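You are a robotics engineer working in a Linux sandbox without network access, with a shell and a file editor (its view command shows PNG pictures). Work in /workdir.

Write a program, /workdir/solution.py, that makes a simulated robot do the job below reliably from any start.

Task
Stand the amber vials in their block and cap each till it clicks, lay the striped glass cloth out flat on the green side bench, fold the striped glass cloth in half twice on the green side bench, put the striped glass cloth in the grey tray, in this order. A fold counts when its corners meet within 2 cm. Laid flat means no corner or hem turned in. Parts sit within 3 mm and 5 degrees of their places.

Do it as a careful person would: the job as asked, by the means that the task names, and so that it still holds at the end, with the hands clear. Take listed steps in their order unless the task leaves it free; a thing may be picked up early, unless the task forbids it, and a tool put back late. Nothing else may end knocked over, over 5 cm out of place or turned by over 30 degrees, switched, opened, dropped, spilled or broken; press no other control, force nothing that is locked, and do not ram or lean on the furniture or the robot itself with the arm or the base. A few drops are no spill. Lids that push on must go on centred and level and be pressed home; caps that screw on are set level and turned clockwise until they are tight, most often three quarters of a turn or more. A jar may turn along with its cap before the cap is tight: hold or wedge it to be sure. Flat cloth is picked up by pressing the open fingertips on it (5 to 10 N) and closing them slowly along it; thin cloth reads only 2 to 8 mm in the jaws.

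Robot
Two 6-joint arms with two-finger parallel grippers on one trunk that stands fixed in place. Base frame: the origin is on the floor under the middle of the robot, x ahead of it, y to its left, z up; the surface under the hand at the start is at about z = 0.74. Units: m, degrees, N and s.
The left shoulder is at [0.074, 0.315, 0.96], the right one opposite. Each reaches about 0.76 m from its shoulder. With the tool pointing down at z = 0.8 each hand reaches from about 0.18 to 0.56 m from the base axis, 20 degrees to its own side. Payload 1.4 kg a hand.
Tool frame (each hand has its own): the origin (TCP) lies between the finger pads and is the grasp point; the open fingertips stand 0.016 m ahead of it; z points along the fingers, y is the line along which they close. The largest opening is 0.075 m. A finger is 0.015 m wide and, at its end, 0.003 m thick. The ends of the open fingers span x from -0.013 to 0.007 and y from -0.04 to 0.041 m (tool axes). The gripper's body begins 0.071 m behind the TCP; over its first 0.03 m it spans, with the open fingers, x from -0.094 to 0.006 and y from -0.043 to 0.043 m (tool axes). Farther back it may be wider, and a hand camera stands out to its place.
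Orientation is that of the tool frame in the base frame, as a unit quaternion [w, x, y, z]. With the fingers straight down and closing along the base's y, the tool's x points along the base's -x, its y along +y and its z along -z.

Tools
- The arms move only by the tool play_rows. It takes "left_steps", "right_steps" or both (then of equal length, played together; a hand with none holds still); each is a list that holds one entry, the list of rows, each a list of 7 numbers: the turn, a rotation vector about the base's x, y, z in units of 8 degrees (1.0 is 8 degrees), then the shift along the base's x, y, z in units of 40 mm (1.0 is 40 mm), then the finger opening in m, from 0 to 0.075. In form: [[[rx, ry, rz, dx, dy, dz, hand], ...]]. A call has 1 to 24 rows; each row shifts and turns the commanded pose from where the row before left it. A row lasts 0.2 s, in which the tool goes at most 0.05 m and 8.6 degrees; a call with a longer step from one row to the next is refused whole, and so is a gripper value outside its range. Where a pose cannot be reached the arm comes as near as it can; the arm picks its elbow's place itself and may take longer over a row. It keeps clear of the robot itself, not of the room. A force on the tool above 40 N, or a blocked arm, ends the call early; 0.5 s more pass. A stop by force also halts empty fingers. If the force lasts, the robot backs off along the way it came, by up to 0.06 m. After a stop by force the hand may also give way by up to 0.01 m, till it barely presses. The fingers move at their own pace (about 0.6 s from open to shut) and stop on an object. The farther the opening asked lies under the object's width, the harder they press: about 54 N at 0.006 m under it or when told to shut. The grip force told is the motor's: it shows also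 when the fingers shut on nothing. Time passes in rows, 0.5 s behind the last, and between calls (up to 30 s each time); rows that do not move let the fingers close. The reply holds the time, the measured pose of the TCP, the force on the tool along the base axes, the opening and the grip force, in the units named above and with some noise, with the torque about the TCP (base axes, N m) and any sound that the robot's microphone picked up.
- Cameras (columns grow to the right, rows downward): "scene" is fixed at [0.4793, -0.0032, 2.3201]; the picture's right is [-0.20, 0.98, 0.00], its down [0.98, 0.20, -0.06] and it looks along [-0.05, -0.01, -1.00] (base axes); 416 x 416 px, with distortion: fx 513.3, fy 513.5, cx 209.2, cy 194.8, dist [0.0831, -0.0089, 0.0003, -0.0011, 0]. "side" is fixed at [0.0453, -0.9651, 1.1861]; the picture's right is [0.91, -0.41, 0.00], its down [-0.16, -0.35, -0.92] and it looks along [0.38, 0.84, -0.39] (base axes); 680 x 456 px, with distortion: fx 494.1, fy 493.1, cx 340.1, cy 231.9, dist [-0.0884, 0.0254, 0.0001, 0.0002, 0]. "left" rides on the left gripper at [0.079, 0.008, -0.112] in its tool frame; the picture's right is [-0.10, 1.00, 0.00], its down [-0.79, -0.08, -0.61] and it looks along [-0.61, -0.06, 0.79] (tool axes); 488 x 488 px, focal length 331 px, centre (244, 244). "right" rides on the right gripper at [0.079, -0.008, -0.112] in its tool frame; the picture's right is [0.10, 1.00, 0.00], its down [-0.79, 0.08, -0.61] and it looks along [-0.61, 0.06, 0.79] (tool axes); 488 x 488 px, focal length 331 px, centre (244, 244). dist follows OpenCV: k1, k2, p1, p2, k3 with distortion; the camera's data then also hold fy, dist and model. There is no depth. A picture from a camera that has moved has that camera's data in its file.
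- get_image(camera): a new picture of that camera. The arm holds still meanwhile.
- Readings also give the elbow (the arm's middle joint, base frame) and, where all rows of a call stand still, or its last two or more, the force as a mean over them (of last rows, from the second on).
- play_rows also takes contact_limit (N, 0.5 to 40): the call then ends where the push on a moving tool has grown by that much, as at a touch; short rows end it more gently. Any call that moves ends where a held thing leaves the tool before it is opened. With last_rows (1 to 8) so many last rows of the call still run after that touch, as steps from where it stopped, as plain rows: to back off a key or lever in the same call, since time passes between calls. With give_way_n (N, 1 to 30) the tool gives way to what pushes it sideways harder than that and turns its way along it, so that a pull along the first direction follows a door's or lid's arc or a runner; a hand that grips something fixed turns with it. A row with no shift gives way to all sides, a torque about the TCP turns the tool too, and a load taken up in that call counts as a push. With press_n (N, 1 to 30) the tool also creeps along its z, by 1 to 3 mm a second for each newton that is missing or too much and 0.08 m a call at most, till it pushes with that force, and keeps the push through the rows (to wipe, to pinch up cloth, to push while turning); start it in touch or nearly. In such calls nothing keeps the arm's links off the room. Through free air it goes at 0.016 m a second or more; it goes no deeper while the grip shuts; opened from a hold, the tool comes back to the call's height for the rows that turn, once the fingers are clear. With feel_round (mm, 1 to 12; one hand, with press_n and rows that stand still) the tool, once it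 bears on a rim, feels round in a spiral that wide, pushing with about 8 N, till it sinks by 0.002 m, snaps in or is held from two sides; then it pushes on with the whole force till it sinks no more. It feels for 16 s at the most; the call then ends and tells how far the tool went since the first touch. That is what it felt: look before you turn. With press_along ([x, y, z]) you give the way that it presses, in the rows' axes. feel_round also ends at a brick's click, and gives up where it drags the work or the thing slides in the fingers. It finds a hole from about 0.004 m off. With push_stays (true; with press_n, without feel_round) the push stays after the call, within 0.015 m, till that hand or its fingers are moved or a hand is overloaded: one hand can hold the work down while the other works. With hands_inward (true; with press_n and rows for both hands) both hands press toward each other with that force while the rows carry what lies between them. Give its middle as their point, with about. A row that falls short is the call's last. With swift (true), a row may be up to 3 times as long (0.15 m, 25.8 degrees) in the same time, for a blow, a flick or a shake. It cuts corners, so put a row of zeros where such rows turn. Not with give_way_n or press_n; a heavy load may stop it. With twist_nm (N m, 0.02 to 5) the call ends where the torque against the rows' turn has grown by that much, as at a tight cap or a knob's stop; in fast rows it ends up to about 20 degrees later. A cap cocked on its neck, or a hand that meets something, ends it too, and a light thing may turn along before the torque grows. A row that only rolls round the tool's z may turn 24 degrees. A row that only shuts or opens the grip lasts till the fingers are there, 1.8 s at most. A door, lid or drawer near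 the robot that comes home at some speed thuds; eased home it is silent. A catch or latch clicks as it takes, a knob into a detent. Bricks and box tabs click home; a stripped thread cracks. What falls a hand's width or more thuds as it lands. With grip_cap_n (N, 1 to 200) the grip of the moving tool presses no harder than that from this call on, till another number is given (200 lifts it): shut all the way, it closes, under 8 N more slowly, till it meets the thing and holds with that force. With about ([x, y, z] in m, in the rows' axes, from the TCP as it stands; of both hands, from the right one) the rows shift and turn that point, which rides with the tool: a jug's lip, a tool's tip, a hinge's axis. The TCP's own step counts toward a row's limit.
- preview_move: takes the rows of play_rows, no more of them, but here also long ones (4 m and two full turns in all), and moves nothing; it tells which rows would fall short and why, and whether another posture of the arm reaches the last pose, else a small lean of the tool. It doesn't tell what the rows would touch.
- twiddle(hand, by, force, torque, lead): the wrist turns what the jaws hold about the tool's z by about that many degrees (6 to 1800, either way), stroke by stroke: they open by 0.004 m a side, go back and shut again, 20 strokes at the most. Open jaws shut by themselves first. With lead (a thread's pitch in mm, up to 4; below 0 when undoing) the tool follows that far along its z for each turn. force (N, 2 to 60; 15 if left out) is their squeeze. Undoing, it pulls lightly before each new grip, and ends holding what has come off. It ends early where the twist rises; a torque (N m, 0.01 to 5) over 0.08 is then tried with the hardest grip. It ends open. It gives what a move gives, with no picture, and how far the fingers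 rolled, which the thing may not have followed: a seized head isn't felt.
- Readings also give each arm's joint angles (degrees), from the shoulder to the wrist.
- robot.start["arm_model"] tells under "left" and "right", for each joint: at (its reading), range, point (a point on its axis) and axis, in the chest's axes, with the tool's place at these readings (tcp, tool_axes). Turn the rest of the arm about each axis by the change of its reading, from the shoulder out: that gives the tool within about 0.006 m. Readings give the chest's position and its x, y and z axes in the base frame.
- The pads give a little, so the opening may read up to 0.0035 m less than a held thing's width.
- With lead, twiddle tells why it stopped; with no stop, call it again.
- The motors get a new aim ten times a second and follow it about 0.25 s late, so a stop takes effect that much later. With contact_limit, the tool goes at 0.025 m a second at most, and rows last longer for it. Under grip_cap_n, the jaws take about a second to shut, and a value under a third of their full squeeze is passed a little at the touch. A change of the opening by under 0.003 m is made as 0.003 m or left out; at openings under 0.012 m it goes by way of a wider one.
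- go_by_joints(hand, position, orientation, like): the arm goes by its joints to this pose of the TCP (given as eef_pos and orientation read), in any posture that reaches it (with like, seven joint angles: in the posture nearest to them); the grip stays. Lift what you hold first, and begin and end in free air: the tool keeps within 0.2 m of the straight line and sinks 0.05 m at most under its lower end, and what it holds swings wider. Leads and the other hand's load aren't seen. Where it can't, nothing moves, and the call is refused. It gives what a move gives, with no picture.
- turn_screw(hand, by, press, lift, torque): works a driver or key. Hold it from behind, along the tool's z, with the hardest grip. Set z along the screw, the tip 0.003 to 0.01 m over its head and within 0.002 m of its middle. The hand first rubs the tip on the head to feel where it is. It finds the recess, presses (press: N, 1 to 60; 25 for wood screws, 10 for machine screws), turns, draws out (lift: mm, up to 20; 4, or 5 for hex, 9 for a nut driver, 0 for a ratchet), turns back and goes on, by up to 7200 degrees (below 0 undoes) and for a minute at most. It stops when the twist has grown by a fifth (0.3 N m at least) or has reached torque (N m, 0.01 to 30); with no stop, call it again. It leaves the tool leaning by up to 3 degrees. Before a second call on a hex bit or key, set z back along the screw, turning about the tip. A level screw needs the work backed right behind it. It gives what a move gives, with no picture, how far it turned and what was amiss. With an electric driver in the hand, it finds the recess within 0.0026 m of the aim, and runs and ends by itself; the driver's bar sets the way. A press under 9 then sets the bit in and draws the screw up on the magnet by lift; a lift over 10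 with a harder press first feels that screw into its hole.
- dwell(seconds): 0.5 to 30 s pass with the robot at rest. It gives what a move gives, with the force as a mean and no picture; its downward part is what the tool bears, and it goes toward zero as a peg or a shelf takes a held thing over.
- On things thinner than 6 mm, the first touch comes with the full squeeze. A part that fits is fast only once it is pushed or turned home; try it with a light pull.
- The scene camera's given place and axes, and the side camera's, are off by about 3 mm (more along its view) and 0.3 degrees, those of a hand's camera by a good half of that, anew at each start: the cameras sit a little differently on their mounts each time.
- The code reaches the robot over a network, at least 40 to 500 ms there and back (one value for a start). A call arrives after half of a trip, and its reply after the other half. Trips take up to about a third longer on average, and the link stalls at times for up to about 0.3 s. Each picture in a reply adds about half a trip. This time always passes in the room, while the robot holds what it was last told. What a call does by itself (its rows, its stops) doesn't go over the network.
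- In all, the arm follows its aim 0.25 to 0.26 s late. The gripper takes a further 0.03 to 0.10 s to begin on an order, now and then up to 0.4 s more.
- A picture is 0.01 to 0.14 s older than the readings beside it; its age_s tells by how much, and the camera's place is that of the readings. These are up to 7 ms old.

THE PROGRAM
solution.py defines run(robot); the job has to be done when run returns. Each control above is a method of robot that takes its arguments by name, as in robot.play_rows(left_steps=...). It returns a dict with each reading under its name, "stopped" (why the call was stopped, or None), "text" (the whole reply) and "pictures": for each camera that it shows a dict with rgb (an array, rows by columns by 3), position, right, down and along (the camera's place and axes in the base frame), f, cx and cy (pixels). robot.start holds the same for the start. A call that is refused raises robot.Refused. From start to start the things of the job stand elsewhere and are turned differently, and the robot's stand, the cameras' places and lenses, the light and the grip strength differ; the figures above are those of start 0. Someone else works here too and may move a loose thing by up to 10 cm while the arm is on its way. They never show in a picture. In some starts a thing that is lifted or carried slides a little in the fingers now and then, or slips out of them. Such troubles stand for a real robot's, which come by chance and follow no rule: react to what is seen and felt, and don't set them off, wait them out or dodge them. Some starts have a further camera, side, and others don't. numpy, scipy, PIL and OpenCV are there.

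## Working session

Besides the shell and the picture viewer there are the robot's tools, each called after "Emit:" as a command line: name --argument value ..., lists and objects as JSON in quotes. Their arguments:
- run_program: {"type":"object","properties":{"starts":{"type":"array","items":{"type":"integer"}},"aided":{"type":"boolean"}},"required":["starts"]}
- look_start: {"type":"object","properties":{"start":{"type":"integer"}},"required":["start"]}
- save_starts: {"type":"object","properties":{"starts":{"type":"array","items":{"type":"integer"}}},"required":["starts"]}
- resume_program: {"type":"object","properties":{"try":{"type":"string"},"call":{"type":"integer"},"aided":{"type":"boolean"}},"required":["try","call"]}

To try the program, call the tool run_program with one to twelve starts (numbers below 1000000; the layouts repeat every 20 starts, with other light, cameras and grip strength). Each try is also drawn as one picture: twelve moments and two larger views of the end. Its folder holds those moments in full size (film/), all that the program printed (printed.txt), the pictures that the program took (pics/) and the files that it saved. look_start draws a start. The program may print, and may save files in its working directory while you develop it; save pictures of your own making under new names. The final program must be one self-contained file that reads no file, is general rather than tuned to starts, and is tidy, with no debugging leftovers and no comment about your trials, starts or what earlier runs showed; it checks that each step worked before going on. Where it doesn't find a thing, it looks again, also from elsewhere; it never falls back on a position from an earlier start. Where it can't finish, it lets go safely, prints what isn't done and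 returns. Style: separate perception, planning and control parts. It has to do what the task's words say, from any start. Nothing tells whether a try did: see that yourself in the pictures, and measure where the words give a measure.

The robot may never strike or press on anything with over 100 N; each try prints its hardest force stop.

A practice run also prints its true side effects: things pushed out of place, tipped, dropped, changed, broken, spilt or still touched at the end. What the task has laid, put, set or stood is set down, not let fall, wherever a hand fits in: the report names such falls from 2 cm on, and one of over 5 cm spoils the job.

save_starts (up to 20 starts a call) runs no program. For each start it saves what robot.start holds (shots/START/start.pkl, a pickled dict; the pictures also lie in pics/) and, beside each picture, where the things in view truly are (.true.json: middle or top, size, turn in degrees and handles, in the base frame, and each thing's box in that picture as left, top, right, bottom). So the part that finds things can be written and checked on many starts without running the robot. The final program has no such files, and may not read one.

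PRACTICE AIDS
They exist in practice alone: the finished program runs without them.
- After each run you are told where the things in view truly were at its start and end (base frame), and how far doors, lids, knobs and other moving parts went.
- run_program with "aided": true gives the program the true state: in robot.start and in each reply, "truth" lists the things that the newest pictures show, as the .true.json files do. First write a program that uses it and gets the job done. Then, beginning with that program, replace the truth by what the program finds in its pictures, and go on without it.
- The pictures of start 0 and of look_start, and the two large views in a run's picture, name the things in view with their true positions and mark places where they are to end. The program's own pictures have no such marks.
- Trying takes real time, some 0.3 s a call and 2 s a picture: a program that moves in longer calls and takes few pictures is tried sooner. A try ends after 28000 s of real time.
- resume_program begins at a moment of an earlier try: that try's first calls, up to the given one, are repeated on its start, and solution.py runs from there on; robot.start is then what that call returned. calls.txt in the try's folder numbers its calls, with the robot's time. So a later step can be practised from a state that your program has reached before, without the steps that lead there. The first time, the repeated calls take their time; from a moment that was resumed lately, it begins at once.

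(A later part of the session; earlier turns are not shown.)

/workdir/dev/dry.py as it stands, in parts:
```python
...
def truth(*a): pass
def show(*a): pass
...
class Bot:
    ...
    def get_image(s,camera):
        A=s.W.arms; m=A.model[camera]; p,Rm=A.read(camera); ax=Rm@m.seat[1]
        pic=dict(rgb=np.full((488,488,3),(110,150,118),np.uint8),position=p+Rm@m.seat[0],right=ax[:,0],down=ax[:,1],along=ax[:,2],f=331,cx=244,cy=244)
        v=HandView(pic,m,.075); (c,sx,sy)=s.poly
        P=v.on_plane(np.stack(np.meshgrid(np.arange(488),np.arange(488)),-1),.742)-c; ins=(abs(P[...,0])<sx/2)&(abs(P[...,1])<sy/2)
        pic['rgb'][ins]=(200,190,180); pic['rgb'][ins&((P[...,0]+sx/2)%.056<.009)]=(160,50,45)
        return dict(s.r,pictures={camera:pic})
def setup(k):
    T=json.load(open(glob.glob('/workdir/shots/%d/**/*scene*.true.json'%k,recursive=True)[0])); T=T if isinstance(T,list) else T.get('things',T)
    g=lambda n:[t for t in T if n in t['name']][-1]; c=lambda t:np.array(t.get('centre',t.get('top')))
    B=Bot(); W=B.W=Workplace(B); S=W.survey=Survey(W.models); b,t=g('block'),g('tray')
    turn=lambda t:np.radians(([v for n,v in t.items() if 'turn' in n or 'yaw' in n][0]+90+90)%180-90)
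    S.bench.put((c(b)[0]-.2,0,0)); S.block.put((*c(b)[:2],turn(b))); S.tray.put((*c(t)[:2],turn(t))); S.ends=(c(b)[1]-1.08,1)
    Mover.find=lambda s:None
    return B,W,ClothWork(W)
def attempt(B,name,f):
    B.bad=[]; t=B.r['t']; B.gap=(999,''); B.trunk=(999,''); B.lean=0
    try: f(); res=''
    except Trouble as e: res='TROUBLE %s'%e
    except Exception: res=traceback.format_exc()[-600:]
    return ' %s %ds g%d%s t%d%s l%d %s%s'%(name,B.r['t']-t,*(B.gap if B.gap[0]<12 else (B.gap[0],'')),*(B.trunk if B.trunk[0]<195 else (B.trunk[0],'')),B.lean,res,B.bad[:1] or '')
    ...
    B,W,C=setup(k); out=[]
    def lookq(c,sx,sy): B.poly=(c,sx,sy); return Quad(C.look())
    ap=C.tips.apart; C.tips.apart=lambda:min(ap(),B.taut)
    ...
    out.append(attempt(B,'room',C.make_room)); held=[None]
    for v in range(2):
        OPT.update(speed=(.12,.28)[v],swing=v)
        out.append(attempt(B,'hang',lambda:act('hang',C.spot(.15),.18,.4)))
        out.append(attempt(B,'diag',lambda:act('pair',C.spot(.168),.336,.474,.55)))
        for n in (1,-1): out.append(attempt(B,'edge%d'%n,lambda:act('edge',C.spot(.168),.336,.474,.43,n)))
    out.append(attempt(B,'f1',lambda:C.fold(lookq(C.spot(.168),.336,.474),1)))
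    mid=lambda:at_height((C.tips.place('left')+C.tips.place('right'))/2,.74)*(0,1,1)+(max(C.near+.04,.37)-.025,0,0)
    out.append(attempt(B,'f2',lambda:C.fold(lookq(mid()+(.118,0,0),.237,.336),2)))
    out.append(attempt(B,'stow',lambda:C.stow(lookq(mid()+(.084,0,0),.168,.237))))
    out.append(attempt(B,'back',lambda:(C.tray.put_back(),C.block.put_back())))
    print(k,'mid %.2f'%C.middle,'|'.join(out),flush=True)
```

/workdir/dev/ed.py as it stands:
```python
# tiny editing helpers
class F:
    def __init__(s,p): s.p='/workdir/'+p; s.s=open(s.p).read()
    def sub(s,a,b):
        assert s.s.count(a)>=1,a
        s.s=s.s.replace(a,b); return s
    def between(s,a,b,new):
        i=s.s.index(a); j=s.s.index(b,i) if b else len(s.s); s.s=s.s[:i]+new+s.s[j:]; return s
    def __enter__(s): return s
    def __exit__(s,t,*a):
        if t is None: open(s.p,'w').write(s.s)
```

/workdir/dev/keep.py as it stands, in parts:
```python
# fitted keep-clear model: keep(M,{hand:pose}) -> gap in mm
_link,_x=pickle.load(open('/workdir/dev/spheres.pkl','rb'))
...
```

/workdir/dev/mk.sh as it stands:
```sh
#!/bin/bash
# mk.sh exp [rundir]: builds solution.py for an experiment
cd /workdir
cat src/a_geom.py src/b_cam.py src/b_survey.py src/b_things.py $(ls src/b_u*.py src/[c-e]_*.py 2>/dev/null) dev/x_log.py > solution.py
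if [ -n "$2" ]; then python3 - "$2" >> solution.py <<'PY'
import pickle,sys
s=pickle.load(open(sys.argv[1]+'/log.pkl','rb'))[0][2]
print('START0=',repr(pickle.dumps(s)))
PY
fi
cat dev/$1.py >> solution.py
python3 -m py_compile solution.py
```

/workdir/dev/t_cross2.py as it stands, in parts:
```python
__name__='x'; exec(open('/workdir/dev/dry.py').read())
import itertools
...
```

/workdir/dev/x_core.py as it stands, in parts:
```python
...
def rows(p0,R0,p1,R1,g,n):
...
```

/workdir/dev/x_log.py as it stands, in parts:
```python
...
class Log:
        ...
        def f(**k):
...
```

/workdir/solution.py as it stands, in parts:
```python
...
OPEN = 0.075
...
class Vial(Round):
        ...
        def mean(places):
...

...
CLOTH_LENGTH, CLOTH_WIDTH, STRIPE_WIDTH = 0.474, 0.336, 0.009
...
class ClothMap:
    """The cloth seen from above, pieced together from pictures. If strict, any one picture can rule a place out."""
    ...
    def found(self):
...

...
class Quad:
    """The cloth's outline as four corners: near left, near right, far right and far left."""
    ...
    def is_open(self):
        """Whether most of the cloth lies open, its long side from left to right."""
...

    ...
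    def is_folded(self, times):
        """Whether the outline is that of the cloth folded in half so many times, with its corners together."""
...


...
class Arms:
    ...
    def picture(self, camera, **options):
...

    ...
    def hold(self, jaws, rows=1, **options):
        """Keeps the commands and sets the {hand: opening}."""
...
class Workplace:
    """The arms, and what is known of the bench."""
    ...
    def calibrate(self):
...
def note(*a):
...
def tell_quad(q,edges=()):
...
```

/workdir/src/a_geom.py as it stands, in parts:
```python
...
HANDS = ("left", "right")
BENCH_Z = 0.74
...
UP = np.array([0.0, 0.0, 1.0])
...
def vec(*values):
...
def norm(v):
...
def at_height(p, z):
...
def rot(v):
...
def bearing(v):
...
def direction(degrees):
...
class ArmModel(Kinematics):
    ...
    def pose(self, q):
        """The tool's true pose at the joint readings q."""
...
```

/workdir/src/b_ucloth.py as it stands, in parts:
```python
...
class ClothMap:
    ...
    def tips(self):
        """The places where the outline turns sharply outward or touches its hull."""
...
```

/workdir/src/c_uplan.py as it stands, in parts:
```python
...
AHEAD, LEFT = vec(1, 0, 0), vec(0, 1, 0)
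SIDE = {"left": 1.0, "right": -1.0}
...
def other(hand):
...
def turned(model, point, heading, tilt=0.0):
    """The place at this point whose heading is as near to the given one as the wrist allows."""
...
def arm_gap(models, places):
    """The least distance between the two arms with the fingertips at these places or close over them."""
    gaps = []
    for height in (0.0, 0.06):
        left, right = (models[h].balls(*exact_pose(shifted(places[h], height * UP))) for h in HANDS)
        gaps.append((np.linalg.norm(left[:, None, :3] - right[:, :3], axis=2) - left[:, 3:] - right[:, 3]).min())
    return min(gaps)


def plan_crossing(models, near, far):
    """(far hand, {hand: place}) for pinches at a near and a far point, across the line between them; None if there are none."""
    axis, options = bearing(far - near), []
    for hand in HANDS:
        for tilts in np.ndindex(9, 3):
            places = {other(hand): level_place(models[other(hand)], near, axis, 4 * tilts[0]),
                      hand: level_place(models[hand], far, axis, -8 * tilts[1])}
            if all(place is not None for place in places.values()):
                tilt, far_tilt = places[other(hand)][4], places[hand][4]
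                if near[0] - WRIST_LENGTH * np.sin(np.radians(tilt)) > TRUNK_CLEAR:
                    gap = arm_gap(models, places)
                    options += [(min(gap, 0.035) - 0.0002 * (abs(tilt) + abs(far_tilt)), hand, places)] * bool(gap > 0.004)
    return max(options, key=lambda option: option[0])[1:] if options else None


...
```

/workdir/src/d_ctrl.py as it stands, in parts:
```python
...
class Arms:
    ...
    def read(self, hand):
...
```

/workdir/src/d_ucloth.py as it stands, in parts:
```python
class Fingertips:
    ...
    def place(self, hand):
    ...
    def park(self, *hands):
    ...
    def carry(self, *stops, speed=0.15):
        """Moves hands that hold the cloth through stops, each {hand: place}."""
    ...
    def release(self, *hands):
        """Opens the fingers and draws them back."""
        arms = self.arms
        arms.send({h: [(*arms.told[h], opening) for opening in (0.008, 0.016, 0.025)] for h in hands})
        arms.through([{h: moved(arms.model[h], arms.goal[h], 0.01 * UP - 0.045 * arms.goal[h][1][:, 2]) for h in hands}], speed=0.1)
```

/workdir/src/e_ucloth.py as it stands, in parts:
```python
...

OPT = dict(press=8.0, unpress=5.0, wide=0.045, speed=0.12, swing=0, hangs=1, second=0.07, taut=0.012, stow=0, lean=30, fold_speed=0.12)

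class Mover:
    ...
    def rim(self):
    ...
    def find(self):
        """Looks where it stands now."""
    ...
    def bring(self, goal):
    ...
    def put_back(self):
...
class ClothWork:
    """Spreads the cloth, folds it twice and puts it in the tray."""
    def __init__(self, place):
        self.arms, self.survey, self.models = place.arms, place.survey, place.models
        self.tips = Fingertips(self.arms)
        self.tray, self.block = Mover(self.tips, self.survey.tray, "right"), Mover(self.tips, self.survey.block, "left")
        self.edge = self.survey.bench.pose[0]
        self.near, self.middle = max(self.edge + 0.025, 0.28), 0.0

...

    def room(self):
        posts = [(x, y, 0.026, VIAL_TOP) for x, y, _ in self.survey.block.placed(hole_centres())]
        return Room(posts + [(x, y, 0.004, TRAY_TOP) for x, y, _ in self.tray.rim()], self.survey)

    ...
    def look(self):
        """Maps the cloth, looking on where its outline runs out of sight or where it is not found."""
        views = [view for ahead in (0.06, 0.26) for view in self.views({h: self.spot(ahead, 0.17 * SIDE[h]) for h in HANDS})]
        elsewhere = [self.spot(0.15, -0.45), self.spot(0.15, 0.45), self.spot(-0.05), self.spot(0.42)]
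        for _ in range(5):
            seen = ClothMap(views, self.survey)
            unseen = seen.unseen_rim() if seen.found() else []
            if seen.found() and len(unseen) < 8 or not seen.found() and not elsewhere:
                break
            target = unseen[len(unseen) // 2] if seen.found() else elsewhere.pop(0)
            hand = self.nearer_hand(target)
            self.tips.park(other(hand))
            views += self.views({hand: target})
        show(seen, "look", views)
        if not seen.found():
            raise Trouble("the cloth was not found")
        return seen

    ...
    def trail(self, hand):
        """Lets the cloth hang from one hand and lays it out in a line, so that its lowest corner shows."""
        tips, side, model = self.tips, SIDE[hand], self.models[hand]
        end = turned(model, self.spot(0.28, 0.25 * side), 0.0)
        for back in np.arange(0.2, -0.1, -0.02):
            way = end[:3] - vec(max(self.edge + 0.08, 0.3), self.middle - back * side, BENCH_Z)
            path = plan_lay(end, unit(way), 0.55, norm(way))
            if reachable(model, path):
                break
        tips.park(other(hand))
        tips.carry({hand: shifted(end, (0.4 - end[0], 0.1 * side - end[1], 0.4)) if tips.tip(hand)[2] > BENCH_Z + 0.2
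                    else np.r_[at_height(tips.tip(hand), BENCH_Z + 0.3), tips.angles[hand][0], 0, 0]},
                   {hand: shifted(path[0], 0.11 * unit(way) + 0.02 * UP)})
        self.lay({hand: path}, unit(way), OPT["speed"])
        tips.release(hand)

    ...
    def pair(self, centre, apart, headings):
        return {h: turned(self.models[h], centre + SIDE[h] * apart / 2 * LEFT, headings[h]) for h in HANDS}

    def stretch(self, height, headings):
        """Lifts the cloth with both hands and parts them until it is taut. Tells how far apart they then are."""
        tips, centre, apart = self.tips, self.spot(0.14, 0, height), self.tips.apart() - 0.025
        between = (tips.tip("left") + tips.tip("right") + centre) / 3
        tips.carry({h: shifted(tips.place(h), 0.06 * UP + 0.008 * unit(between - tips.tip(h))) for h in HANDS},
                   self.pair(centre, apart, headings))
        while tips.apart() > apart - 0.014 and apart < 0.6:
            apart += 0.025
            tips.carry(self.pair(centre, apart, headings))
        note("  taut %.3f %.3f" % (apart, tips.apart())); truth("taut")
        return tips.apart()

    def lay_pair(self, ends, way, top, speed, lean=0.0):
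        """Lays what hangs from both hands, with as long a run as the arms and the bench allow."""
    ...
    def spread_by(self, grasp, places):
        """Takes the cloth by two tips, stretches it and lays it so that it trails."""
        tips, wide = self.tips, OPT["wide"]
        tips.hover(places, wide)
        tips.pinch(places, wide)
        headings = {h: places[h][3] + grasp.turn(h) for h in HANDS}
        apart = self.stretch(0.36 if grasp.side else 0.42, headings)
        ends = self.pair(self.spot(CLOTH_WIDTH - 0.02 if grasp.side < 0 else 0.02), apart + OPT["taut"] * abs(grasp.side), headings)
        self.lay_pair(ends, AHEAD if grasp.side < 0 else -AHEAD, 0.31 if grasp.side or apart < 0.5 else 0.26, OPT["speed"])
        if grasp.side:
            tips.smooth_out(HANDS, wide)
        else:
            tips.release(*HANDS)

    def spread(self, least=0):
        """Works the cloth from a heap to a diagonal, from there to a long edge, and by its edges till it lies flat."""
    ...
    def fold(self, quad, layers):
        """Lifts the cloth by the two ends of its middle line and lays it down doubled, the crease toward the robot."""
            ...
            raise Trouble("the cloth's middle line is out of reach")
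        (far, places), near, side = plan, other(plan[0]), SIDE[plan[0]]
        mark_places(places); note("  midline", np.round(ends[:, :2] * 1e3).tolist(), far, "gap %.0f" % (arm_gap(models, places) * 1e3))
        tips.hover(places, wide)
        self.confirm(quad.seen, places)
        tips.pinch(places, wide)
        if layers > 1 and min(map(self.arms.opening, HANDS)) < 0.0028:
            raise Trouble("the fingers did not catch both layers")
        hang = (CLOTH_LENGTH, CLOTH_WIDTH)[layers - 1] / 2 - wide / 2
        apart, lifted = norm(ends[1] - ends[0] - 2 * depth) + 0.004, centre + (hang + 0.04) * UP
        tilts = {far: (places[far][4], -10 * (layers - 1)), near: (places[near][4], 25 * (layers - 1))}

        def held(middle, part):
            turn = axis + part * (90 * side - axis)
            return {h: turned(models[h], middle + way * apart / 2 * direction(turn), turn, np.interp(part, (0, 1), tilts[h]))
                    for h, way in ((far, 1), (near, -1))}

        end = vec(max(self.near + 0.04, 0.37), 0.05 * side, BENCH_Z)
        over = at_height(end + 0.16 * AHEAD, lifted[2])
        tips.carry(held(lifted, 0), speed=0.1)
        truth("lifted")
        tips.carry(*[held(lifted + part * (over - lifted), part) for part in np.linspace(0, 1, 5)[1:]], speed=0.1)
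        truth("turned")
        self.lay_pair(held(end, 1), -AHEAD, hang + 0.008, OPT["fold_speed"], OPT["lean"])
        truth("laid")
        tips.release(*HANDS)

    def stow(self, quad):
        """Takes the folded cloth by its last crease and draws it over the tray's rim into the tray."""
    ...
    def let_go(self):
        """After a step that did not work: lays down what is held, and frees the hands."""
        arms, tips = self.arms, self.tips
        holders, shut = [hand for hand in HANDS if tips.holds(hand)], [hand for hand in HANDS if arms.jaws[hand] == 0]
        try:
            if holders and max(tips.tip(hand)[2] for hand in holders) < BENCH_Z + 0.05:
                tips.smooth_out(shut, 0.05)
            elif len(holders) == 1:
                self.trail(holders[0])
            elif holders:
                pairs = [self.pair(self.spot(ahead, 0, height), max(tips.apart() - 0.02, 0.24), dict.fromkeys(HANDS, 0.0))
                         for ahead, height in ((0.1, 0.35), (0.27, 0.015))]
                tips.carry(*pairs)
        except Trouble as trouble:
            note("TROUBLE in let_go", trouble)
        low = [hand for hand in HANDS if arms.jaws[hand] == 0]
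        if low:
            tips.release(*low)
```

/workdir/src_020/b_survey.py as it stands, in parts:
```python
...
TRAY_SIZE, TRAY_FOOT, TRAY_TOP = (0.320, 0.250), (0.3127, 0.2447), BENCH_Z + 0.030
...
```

```bash
cd /workdir && python3 - <<'E'
exec(open('/workdir/dev/ed.py').read())
with F('src/e_ucloth.py') as f:
    f.between("        self.near, self.middle = max(","    def room(self)",'''        self.centre, self.slant = vec(0.45, 0, BENCH_Z), 0.0

    def spot(self, ahead=0.0, left=0.0, height=0.0):
        """A point measured from the middle of the cloth's place, along the cloth's sides."""
        return self.centre + ahead * direction(self.slant) + left * direction(self.slant + 90) + height * UP

    def make_room(self):
        """Chooses the cloth's place before the robot, and slides the block and the tray out of it.

        A place to one side is turned toward that side, so that the two arms can pass each other for the first fold."""
        tray, block, right_end = self.survey.tray, self.survey.block, self.survey.ends[0]
        self.tips.park("left")
        y = max(right_end + 0.51, -0.02)
        if self.block.rim()[:, 1].min() < max(right_end + 0.51, -0.045) + 0.275:
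            self.block.find()
            self.block.bring(block.pose + (0, y + 0.29 - self.block.rim()[:, 1].min(), 0))
            self.tips.park("left")
        y = min(y, self.block.rim()[:, 1].min() - 0.275)
        self.slant = np.sign(y) * min(1.5 + 80 * abs(y), 9)
        self.centre = vec(max(self.edge + 0.02 + 0.004 * abs(self.slant), 0.28) + CLOTH_WIDTH / 2, y, BENCH_Z)
        self.tray.find()
        goal = vec(max(self.edge + 0.18, 0.45), min(max(y - 0.32 - TRAY_SIZE[1] / 2, right_end + 0.105), tray.pose[1]), 0)
        if self.tray.rim()[:, 1].max() > y - 0.31 or tray.pose[0] > goal[0] + 0.06:
            self.tray.bring(goal)

''')
    f.sub("for ahead in (0.06, 0.26) for view","for ahead in (-0.11, 0.09) for view")
    f.sub("elsewhere = [self.spot(0.15, -0.45), self.spot(0.15, 0.45), self.spot(-0.05), self.spot(0.42)]","elsewhere = [self.spot(0, -0.45), self.spot(0, 0.45), self.spot(-0.22), self.spot(0.25)]")
    f.sub("end = turned(model, self.spot(0.28, 0.25 * side), 0.0)","end = turned(model, self.centre + (0.11, 0.24 * side, 0), 0.0)")
    f.sub("self.middle - back * side","self.centre[1] - back * side")
    f.sub("centre + SIDE[h] * apart / 2 * LEFT, headings[h])","centre + SIDE[h] * apart / 2 * direction(self.slant + 90), headings[h] + self.slant)")
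    f.sub("self.spot(0.14, 0, height)","self.spot(-0.03, 0, height)")
    f.sub('''        ends = self.pair(self.spot(CLOTH_WIDTH - 0.02 if grasp.side < 0 else 0.02), apart + OPT["taut"] * abs(grasp.side), headings)
        self.lay_pair(ends, AHEAD if grasp.side < 0 else -AHEAD, 0.31 if grasp.side or apart < 0.5 else 0.26, OPT["speed"])
''','''        way = 1 if grasp.side < 0 else -1
        end = self.spot(way * (CLOTH_WIDTH / 2 - 0.02), 0.0 if grasp.side else -0.02)
        ends = self.pair(end, apart + OPT["taut"] * abs(grasp.side), headings)
        self.lay_pair(ends, way * direction(self.slant), 0.31 if grasp.side or apart < 0.5 else 0.26, OPT["speed"])
''')
    f.sub("for ahead, height in ((0.1, 0.35), (0.27, 0.015))]","for ahead, height in ((-0.07, 0.35), (0.1, 0.015))]")
    f.between("        hang = (CLOTH_LENGTH, CLOTH_WIDTH)[layers - 1]","        truth(\"laid\")\n        tips.release(*HANDS)",'''        hang, last_axis = (CLOTH_LENGTH, CLOTH_WIDTH)[layers - 1] / 2 - wide / 2, (70, 85)[layers - 1] * side
        apart, way = norm(ends[1] - ends[0] - 2 * depth) + 0.004, -direction(last_axis - 90 * side)
        tilts = {far: (places[far][4], 0), near: (places[near][4], (10, 35)[layers - 1])}

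        def held(middle, part):
            turn = axis + part * (last_axis - axis)
            return {h: turned(models[h], middle + sign * apart / 2 * direction(turn), turn, np.interp(part, (0.2, 1), tilts[h]))
                    for h, sign in ((far, 1), (near, -1))}

        end = vec(max(self.edge + 0.1, 0.39), (0.025, 0.05)[layers - 1] * side, BENCH_Z)
        lifted, over = centre + (hang + 0.04) * UP, end - 0.16 * way + (hang + 0.04) * UP
        tips.carry(held(centre + 0.05 * UP, 0), *[held(lifted + part * (over - lifted), part) for part in np.linspace(0.2, 1, 5)],
                   speed=0.1)
        truth("turned")
        self.lay_pair(held(end, 1), way, hang + 0.008, OPT["fold_speed"], OPT["lean"])
''')
    f.sub("np.linspace(0.2, 1, 5)","np.linspace(0.2, 1, 5)")
with F('src/c_uplan.py') as f:
    f.sub("places[h], height * UP))) for h in HANDS)","places[h], height * UP))) for h in HANDS)")
with F('dev/dry.py') as f:
    f.sub("(c,sx,sy)=s.poly","(c,sx,sy,psi)=s.poly").sub("-c; ins=","-c; P=P@rot([0,0,np.radians(psi)]); ins=")
    f.sub("def lookq(c,sx,sy): B.poly=(c,sx,sy);","def lookq(c,sx,sy,psi=None): B.poly=(c,sx,sy,C.slant if psi is None else psi);")
    f.sub("C.spot(.168)","C.spot()").sub("C.spot(.15)","C.spot()").sub("C.middle","C.centre[1]").sub("for v in range(2):","for v in range(int(os.environ.get('N',1))):")
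    f.between("    mid=lambda","    out.append(attempt(B,'back'",'''    def after(d,sx,sy):
        a,b=(C.tips.place(h)[:3] for h in HANDS); psi=bearing(a-b)-90; return lookq(at_height((a+b)/2,.74)+d*direction(psi),sx,sy,psi)
    out.append(attempt(B,'f2',lambda:C.fold(after(.125,.237,.336),2)))
    out.append(attempt(B,'stow',lambda:C.stow(after(.08,.168,.237))))
''')
E
time python3 dev/dry.py 0 5 9 10 13 2 4 18
```

```text
0 mid -0.02  room 16s g299 t267 l5 | hang 40s g99 t205 l80 | diag 38s g212 t277 l54 | edge1 40s g173 t277 l67 | edge-1 39s g178 t224 l27 | f1 34s g16 t179@fold299:2/3 l61 | f2 32s g13 t179@look141/view136:0/12 l52 | stow 34s g58 t248 l38 | back 11s g494 t413 l20 
5 mid -0.02  room 34s g160 t267 l5 | hang 40s g98 t191@9/trai180/lay162:4/5 l79 | diag 37s g212 t277 l42 | edge1 39s g173 t277 l55 | edge-1 39s g181 t224 l27 | f1 33s g16 t179@fold299:2/3 l46 | f2 32s g13 t179@look141/view136:0/12 l47 | stow 34s g58 t248 l38 | back 23s g429 t412 l20 
9 mid -0.02  room 20s g117 t267 l5 | hang 39s g97 t191@9/trai180/lay162:4/5 l79 | diag 38s g210 t278 l51 | edge1 41s g176 t277 l64 | edge-1 41s g179 t224 l27 | f1 36s g14 t179@fold299:2/3 l56 | f2 32s g15 t179@look141/view136:0/12 l52 | stow 35s g58 t248 l38 | back 11s g617 t413 l25 
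10 mid 0.06  room 18s g299 t267 l36 | hang 39s g79 t196 l84 | diag 37s g212 t283 l52 | edge1 42s g169 t283 l66 | edge-1 42s g212 t230 l30 | f1 34s g037@fold294:2/13 t179@fold299:2/3 l56 | f2 32s g10da@fold294:8/21 t179@look141/view136:0/12 l52 | stow 35s g71 t250 l38 | back 14s g364 t332 l36 
13 mid -0.02  room 38s g64 t267 l42 | hang 40s g166 t231 l80 | diag 37s g216 t290 l58 | edge1 39s g175 t288 l67 | edge-1 40s g207 t222 l35 | f1 34s g12 t181@fold299:2/3 l61 | f2 32s g11ad@fold294:8/21 t181@look141/view136:0/11 l52 | stow 36s g57 t267 l38 | back 25s g512 t413 l41 
2 mid -0.02  room 17s g299 t267 l5 | hang 40s g97 t191@9/trai180/lay162:4/5 l79 | diag 38s g212 t277 l51 | edge1 40s g173 t277 l64 | edge-1 39s g178 t224 l27 | f1 34s g16 t179@fold299:2/3 l56 | f2 32s g13 t179@look141/view136:0/12 l52 | stow 34s g58 t248 l38 | back 13s g456 t413 l20 
4 mid -0.03  room 2s g299 t267 l5 | hang 40s g91 t206 l82 | diag 38s g211 t280 l56 | edge1 42s g175 t279 l68 | edge-1 41s g181 t225 l30 | f1 36s g374@fold294:6/13 t179@fold299:2/3 l60 | f2 32s g16 t179@look141/view136:0/12 l52 | stow 34s g58 t249 l38 | back 0s g999 t999 l0 
18 mid -0.02  room 17s g299 t267 l12 | hang 40s g117 t237 l85 | diag 37s g197 t287 l59 | edge1 40s g171 t290 l67 | edge-1 40s g200 t222 l36 | f1 34s g12 t181@fold299:2/3 l61 | f2 32s g9ad@fold294:8/21 t181@look141/view136:0/11 l52 | stow 34s g57 t266 l38 | back 13s g455 t413 l21 
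real	0m53.128s
user	0m50.861s
sys	0m3.236s
```

```bash
cd /workdir && python3 - <<'E'
exec(open('/workdir/dev/ed.py').read())
with F('src/e_ucloth.py') as f:
    f.sub("min(1.5 + 80 * abs(y), 9)","min(2 + 110 * abs(y), 10)")
    f.sub("tips.carry(held(centre + 0.05 * UP, 0), *[held(lifted + part * (over - lifted), part) for part in np.linspace(0.2, 1, 5)],","tips.carry(held(centre + 0.05 * UP, 0.08), *[held(lifted + part * (over - lifted), part) for part in np.linspace(0.28, 1, 4)],")
    f.sub("end = vec(max(self.edge + 0.1, 0.39),","end = vec((0.405, 0.39)[layers - 1],")
with F('src/d_ucloth.py') as f:
    f.sub("0.01 * UP - 0.045 * arms.goal[h][1][:, 2]","0.02 * UP - 0.035 * arms.goal[h][1][:, 2]")
E
cat > dev/e16.py <<'E'
import os,traceback
START=int(os.getcwd().split('start')[-1].split('_')[0]) if 'start' in os.getcwd() else 0
RNG=np.random.default_rng(START)
class Late(Exception): pass
def now(): return [l[2]['t'] for l in _R[0].log if l[2].get('t') is not None][-1]
def vary(tag,g):
    if now()>LIMIT: raise Late()
    v=int(RNG.integers(3)); OPT.update(speed=(.12,.28,.28)[v],swing=int(v==2))
    note('V',tag,dict(v=v,side=int(g.side),merit=round(float(g.merit),1),m=[round(float(t.match),2) for t in g.tips.values()]))
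LIMIT=620
_views=ClothWork.views
def wall_error(v,S):
    rgb=v.rgb[:400,255:285].astype(float).mean(1); g=ndimage.uniform_filter1d(rgb[:,1]/(rgb[:,0]+rgb[:,2]+1)*2,3); rows=np.nonzero(g[:370]>(np.percentile(g,85)+np.median(g[345:365]))/2)[0]
    if not len(rows): return 0
    ray=v.axes@vec(26/331,(rows[-1]-244)/331,1); return np.degrees(np.arctan2(ray[0],-ray[2])-np.arctan2(S.bench.pose[0]+.6-v.position[0],v.position[2]-.74))
def views(s,targets,distance=.42):
    V=_views(s,targets,distance)
    if len(V)==2 and targets['left'][0]<s.centre[0]:
        for i,h in enumerate(HANDS):
            e=wall_error(V[i],s.survey)
            if e<-2:
                e2=wall_error(s.arms.picture(h),s.survey); s.arms.hold({h:OPEN},rows=2); V[i]=s.arms.picture(h); note('WALL',h,'%.1f %.1f %.1f'%(e,e2,wall_error(V[i],s.survey)))
    return V
ClothWork.views=views
def go(R):
    W=Workplace(R); W.calibrate()
    k=START%12; OPT.update(hangs=1+k%2,second=(.06,.07)[k//2%2],stow=k//4%2,lean=(30,15)[k//3%2]); note('VIALS',OPT)
    C=ClothWork(W)
    try: C.make_room()
    except Trouble as e: note('TROUBLE room',e)
    note('ROOM',C.centre,C.slant,W.survey.tray.pose,W.survey.block.pose,now())
    def tray_look():
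        c=at_height(W.survey.tray.pose,BENCH_Z); views=C.views({'right':c})+C.views({'right':c+.08*AHEAD})
        m=ClothMap(views,W.survey,in_tray=True); show(m,'tray',views)
        if m.found(): tell_quad(Quad(m))
    for round_ in range(5):
        try: q=C.spread()
        except (Late,Trouble):
            q=Quad(C.look())
            if not q.is_open(): return
        OPT.update(swing=0,fold_speed=float(RNG.choice([.12,.24])))
        for layers in (1,2):
            for attempt in range(3):
                try:
                    note('FOLD',layers,OPT['fold_speed']); C.fold(q,layers); ok=True
                except Trouble as e: note('TROUBLE',e); C.let_go(); ok=False
                q=Quad(C.look()); tell_quad(q); note('  folded',q.is_folded(layers))
                if ok or not (q.is_open() if layers==1 else q.is_folded(1)): break
            if not ok: break
        if ok and (now()>LIMIT-260 or q.is_folded(2) and now()>LIMIT-400): break
        if now()>LIMIT: return
    for attempt in range(2):
        try:
            note('STOW'); C.stow(q); break
        except Trouble as e: note('TROUBLE',e); C.let_go(); q=Quad(C.look())
    tray_look()
    try: C.tray.put_back(); C.tips.park('right'); C.block.put_back()
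    except Trouble as e: note('TROUBLE back',e)
    tray_look(); C.tips.park(*HANDS); truth('end')
E
python3 dev/dry.py 10 4 18 | sed 's/.*| f1/f1/'; dev/mk.sh e16; python3 -m pyflakes solution.py 2>/dev/null | head
```

```text
f1 35s g16 t199 l56 | f2 32s g3da@fold294:8/18 t199 l52 | stow 35s g69 t244 l39 | back 14s g364 t332 l36 
f1 36s g21 t199 l60 | f2 32s g467@fold278:4/5 t199 l52 | stow 34s g55 t246 l39 | back 0s g999 t999 l0 
f1 32s g20 t199 l60 | f2 31s g2ad@fold294:2/18 t199 l52 | stow 34s g55 t264 l40 | back 13s g455 t413 l21 
```

```bash
cd /workdir && sed -i 's/for tilts in np.ndindex(9, 3):/for tilts in np.ndindex(9, 3):/; s/axis, 4 \* tilts\[0\])/axis, 5 * tilts[0])/' src/c_uplan.py && cat > dev/t_cross3.py <<'E'
__name__='x'; exec(open('/workdir/dev/dry.py').read())
B,W,C=setup(0); M=W.models
for psi in (20,28):
  for x in (.47,.49,.51):
    o=[]
    for y in (-.01,.01,.03,.05,.07):
        c=vec(x,y,.74); p=plan_crossing(M,c-.103*direction(psi),c+.103*direction(psi))
        o.append('%3d %s %2d/%2d'%(arm_gap(M,p[1])*1e3,p[0][0],p[1][other(p[0])][4],p[1][p[0]][4]) if p else ' - ')
    print(psi,x,*o,sep=' | ')
E
python3 dev/t_cross3.py
```

```text
20 | 0.47 |  21 l 25/30 |  31 l 25/26 |  35 l 20/22 |  36 l 20/20 |  36 l 20/17
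20 | 0.49 |   5 l 25/36 |  16 l 25/32 |  25 l 25/28 |  34 l 25/25 |  36 l 25/22
20 | 0.51 |  -  |  -  |  10 l 25/34 |  19 l 25/31 |  25 l 25/28
28 | 0.47 |  23 l 20/29 |  38 l 20/24 |  36 l 20/21 |  36 l 20/17 |  37 l 20/15
28 | 0.49 |   4 l 25/36 |  17 l 25/31 |  28 l 25/27 |  38 l 20/24 |  36 l 20/21
28 | 0.51 |  -  |  -  |  10 l 25/34 |  20 l 25/30 |  29 l 25/27
```

```bash
cd /workdir && python3 - <<'E'
exec(open('/workdir/dev/ed.py').read())
with F('src/e_ucloth.py') as f:
    f.sub("end = vec((0.405, 0.39)[layers - 1], (0.025, 0.05)[layers - 1] * side, BENCH_Z)","end = vec(0.38, (0.0, 0.05)[layers - 1] * side, BENCH_Z)").sub("lean=30,","lean=22,")
with F('dev/e16.py') as f: f.sub("lean=(30,15)","lean=(22,10)")
with F('dev/dry.py') as f: f.sub("after(.125,","after(.11,")
E
python3 dev/dry.py 10 4 18 | sed 's/.*| f1/f1/'; dev/mk.sh e16; python3 -c "
import ast,sys
exec(open('solution.py').read()); print('ok')"; rm -f note.txt
```

```text
f1 35s g13 t217 l60 | f2 32s g32 t217 l50 | stow 35s g81 t250 l39 | back 14s g364 t332 l36 
f1 36s g19 t217 l64 | f2 32s g17 t217 l50 | stow 34s g63 t252 l39 | back 0s g999 t999 l0 
f1 33s g20 t217 l65 | f2 32s g19 t217 l51 | stow 34s g60 t272 l40 | back 13s g455 t413 l21 
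ok
```

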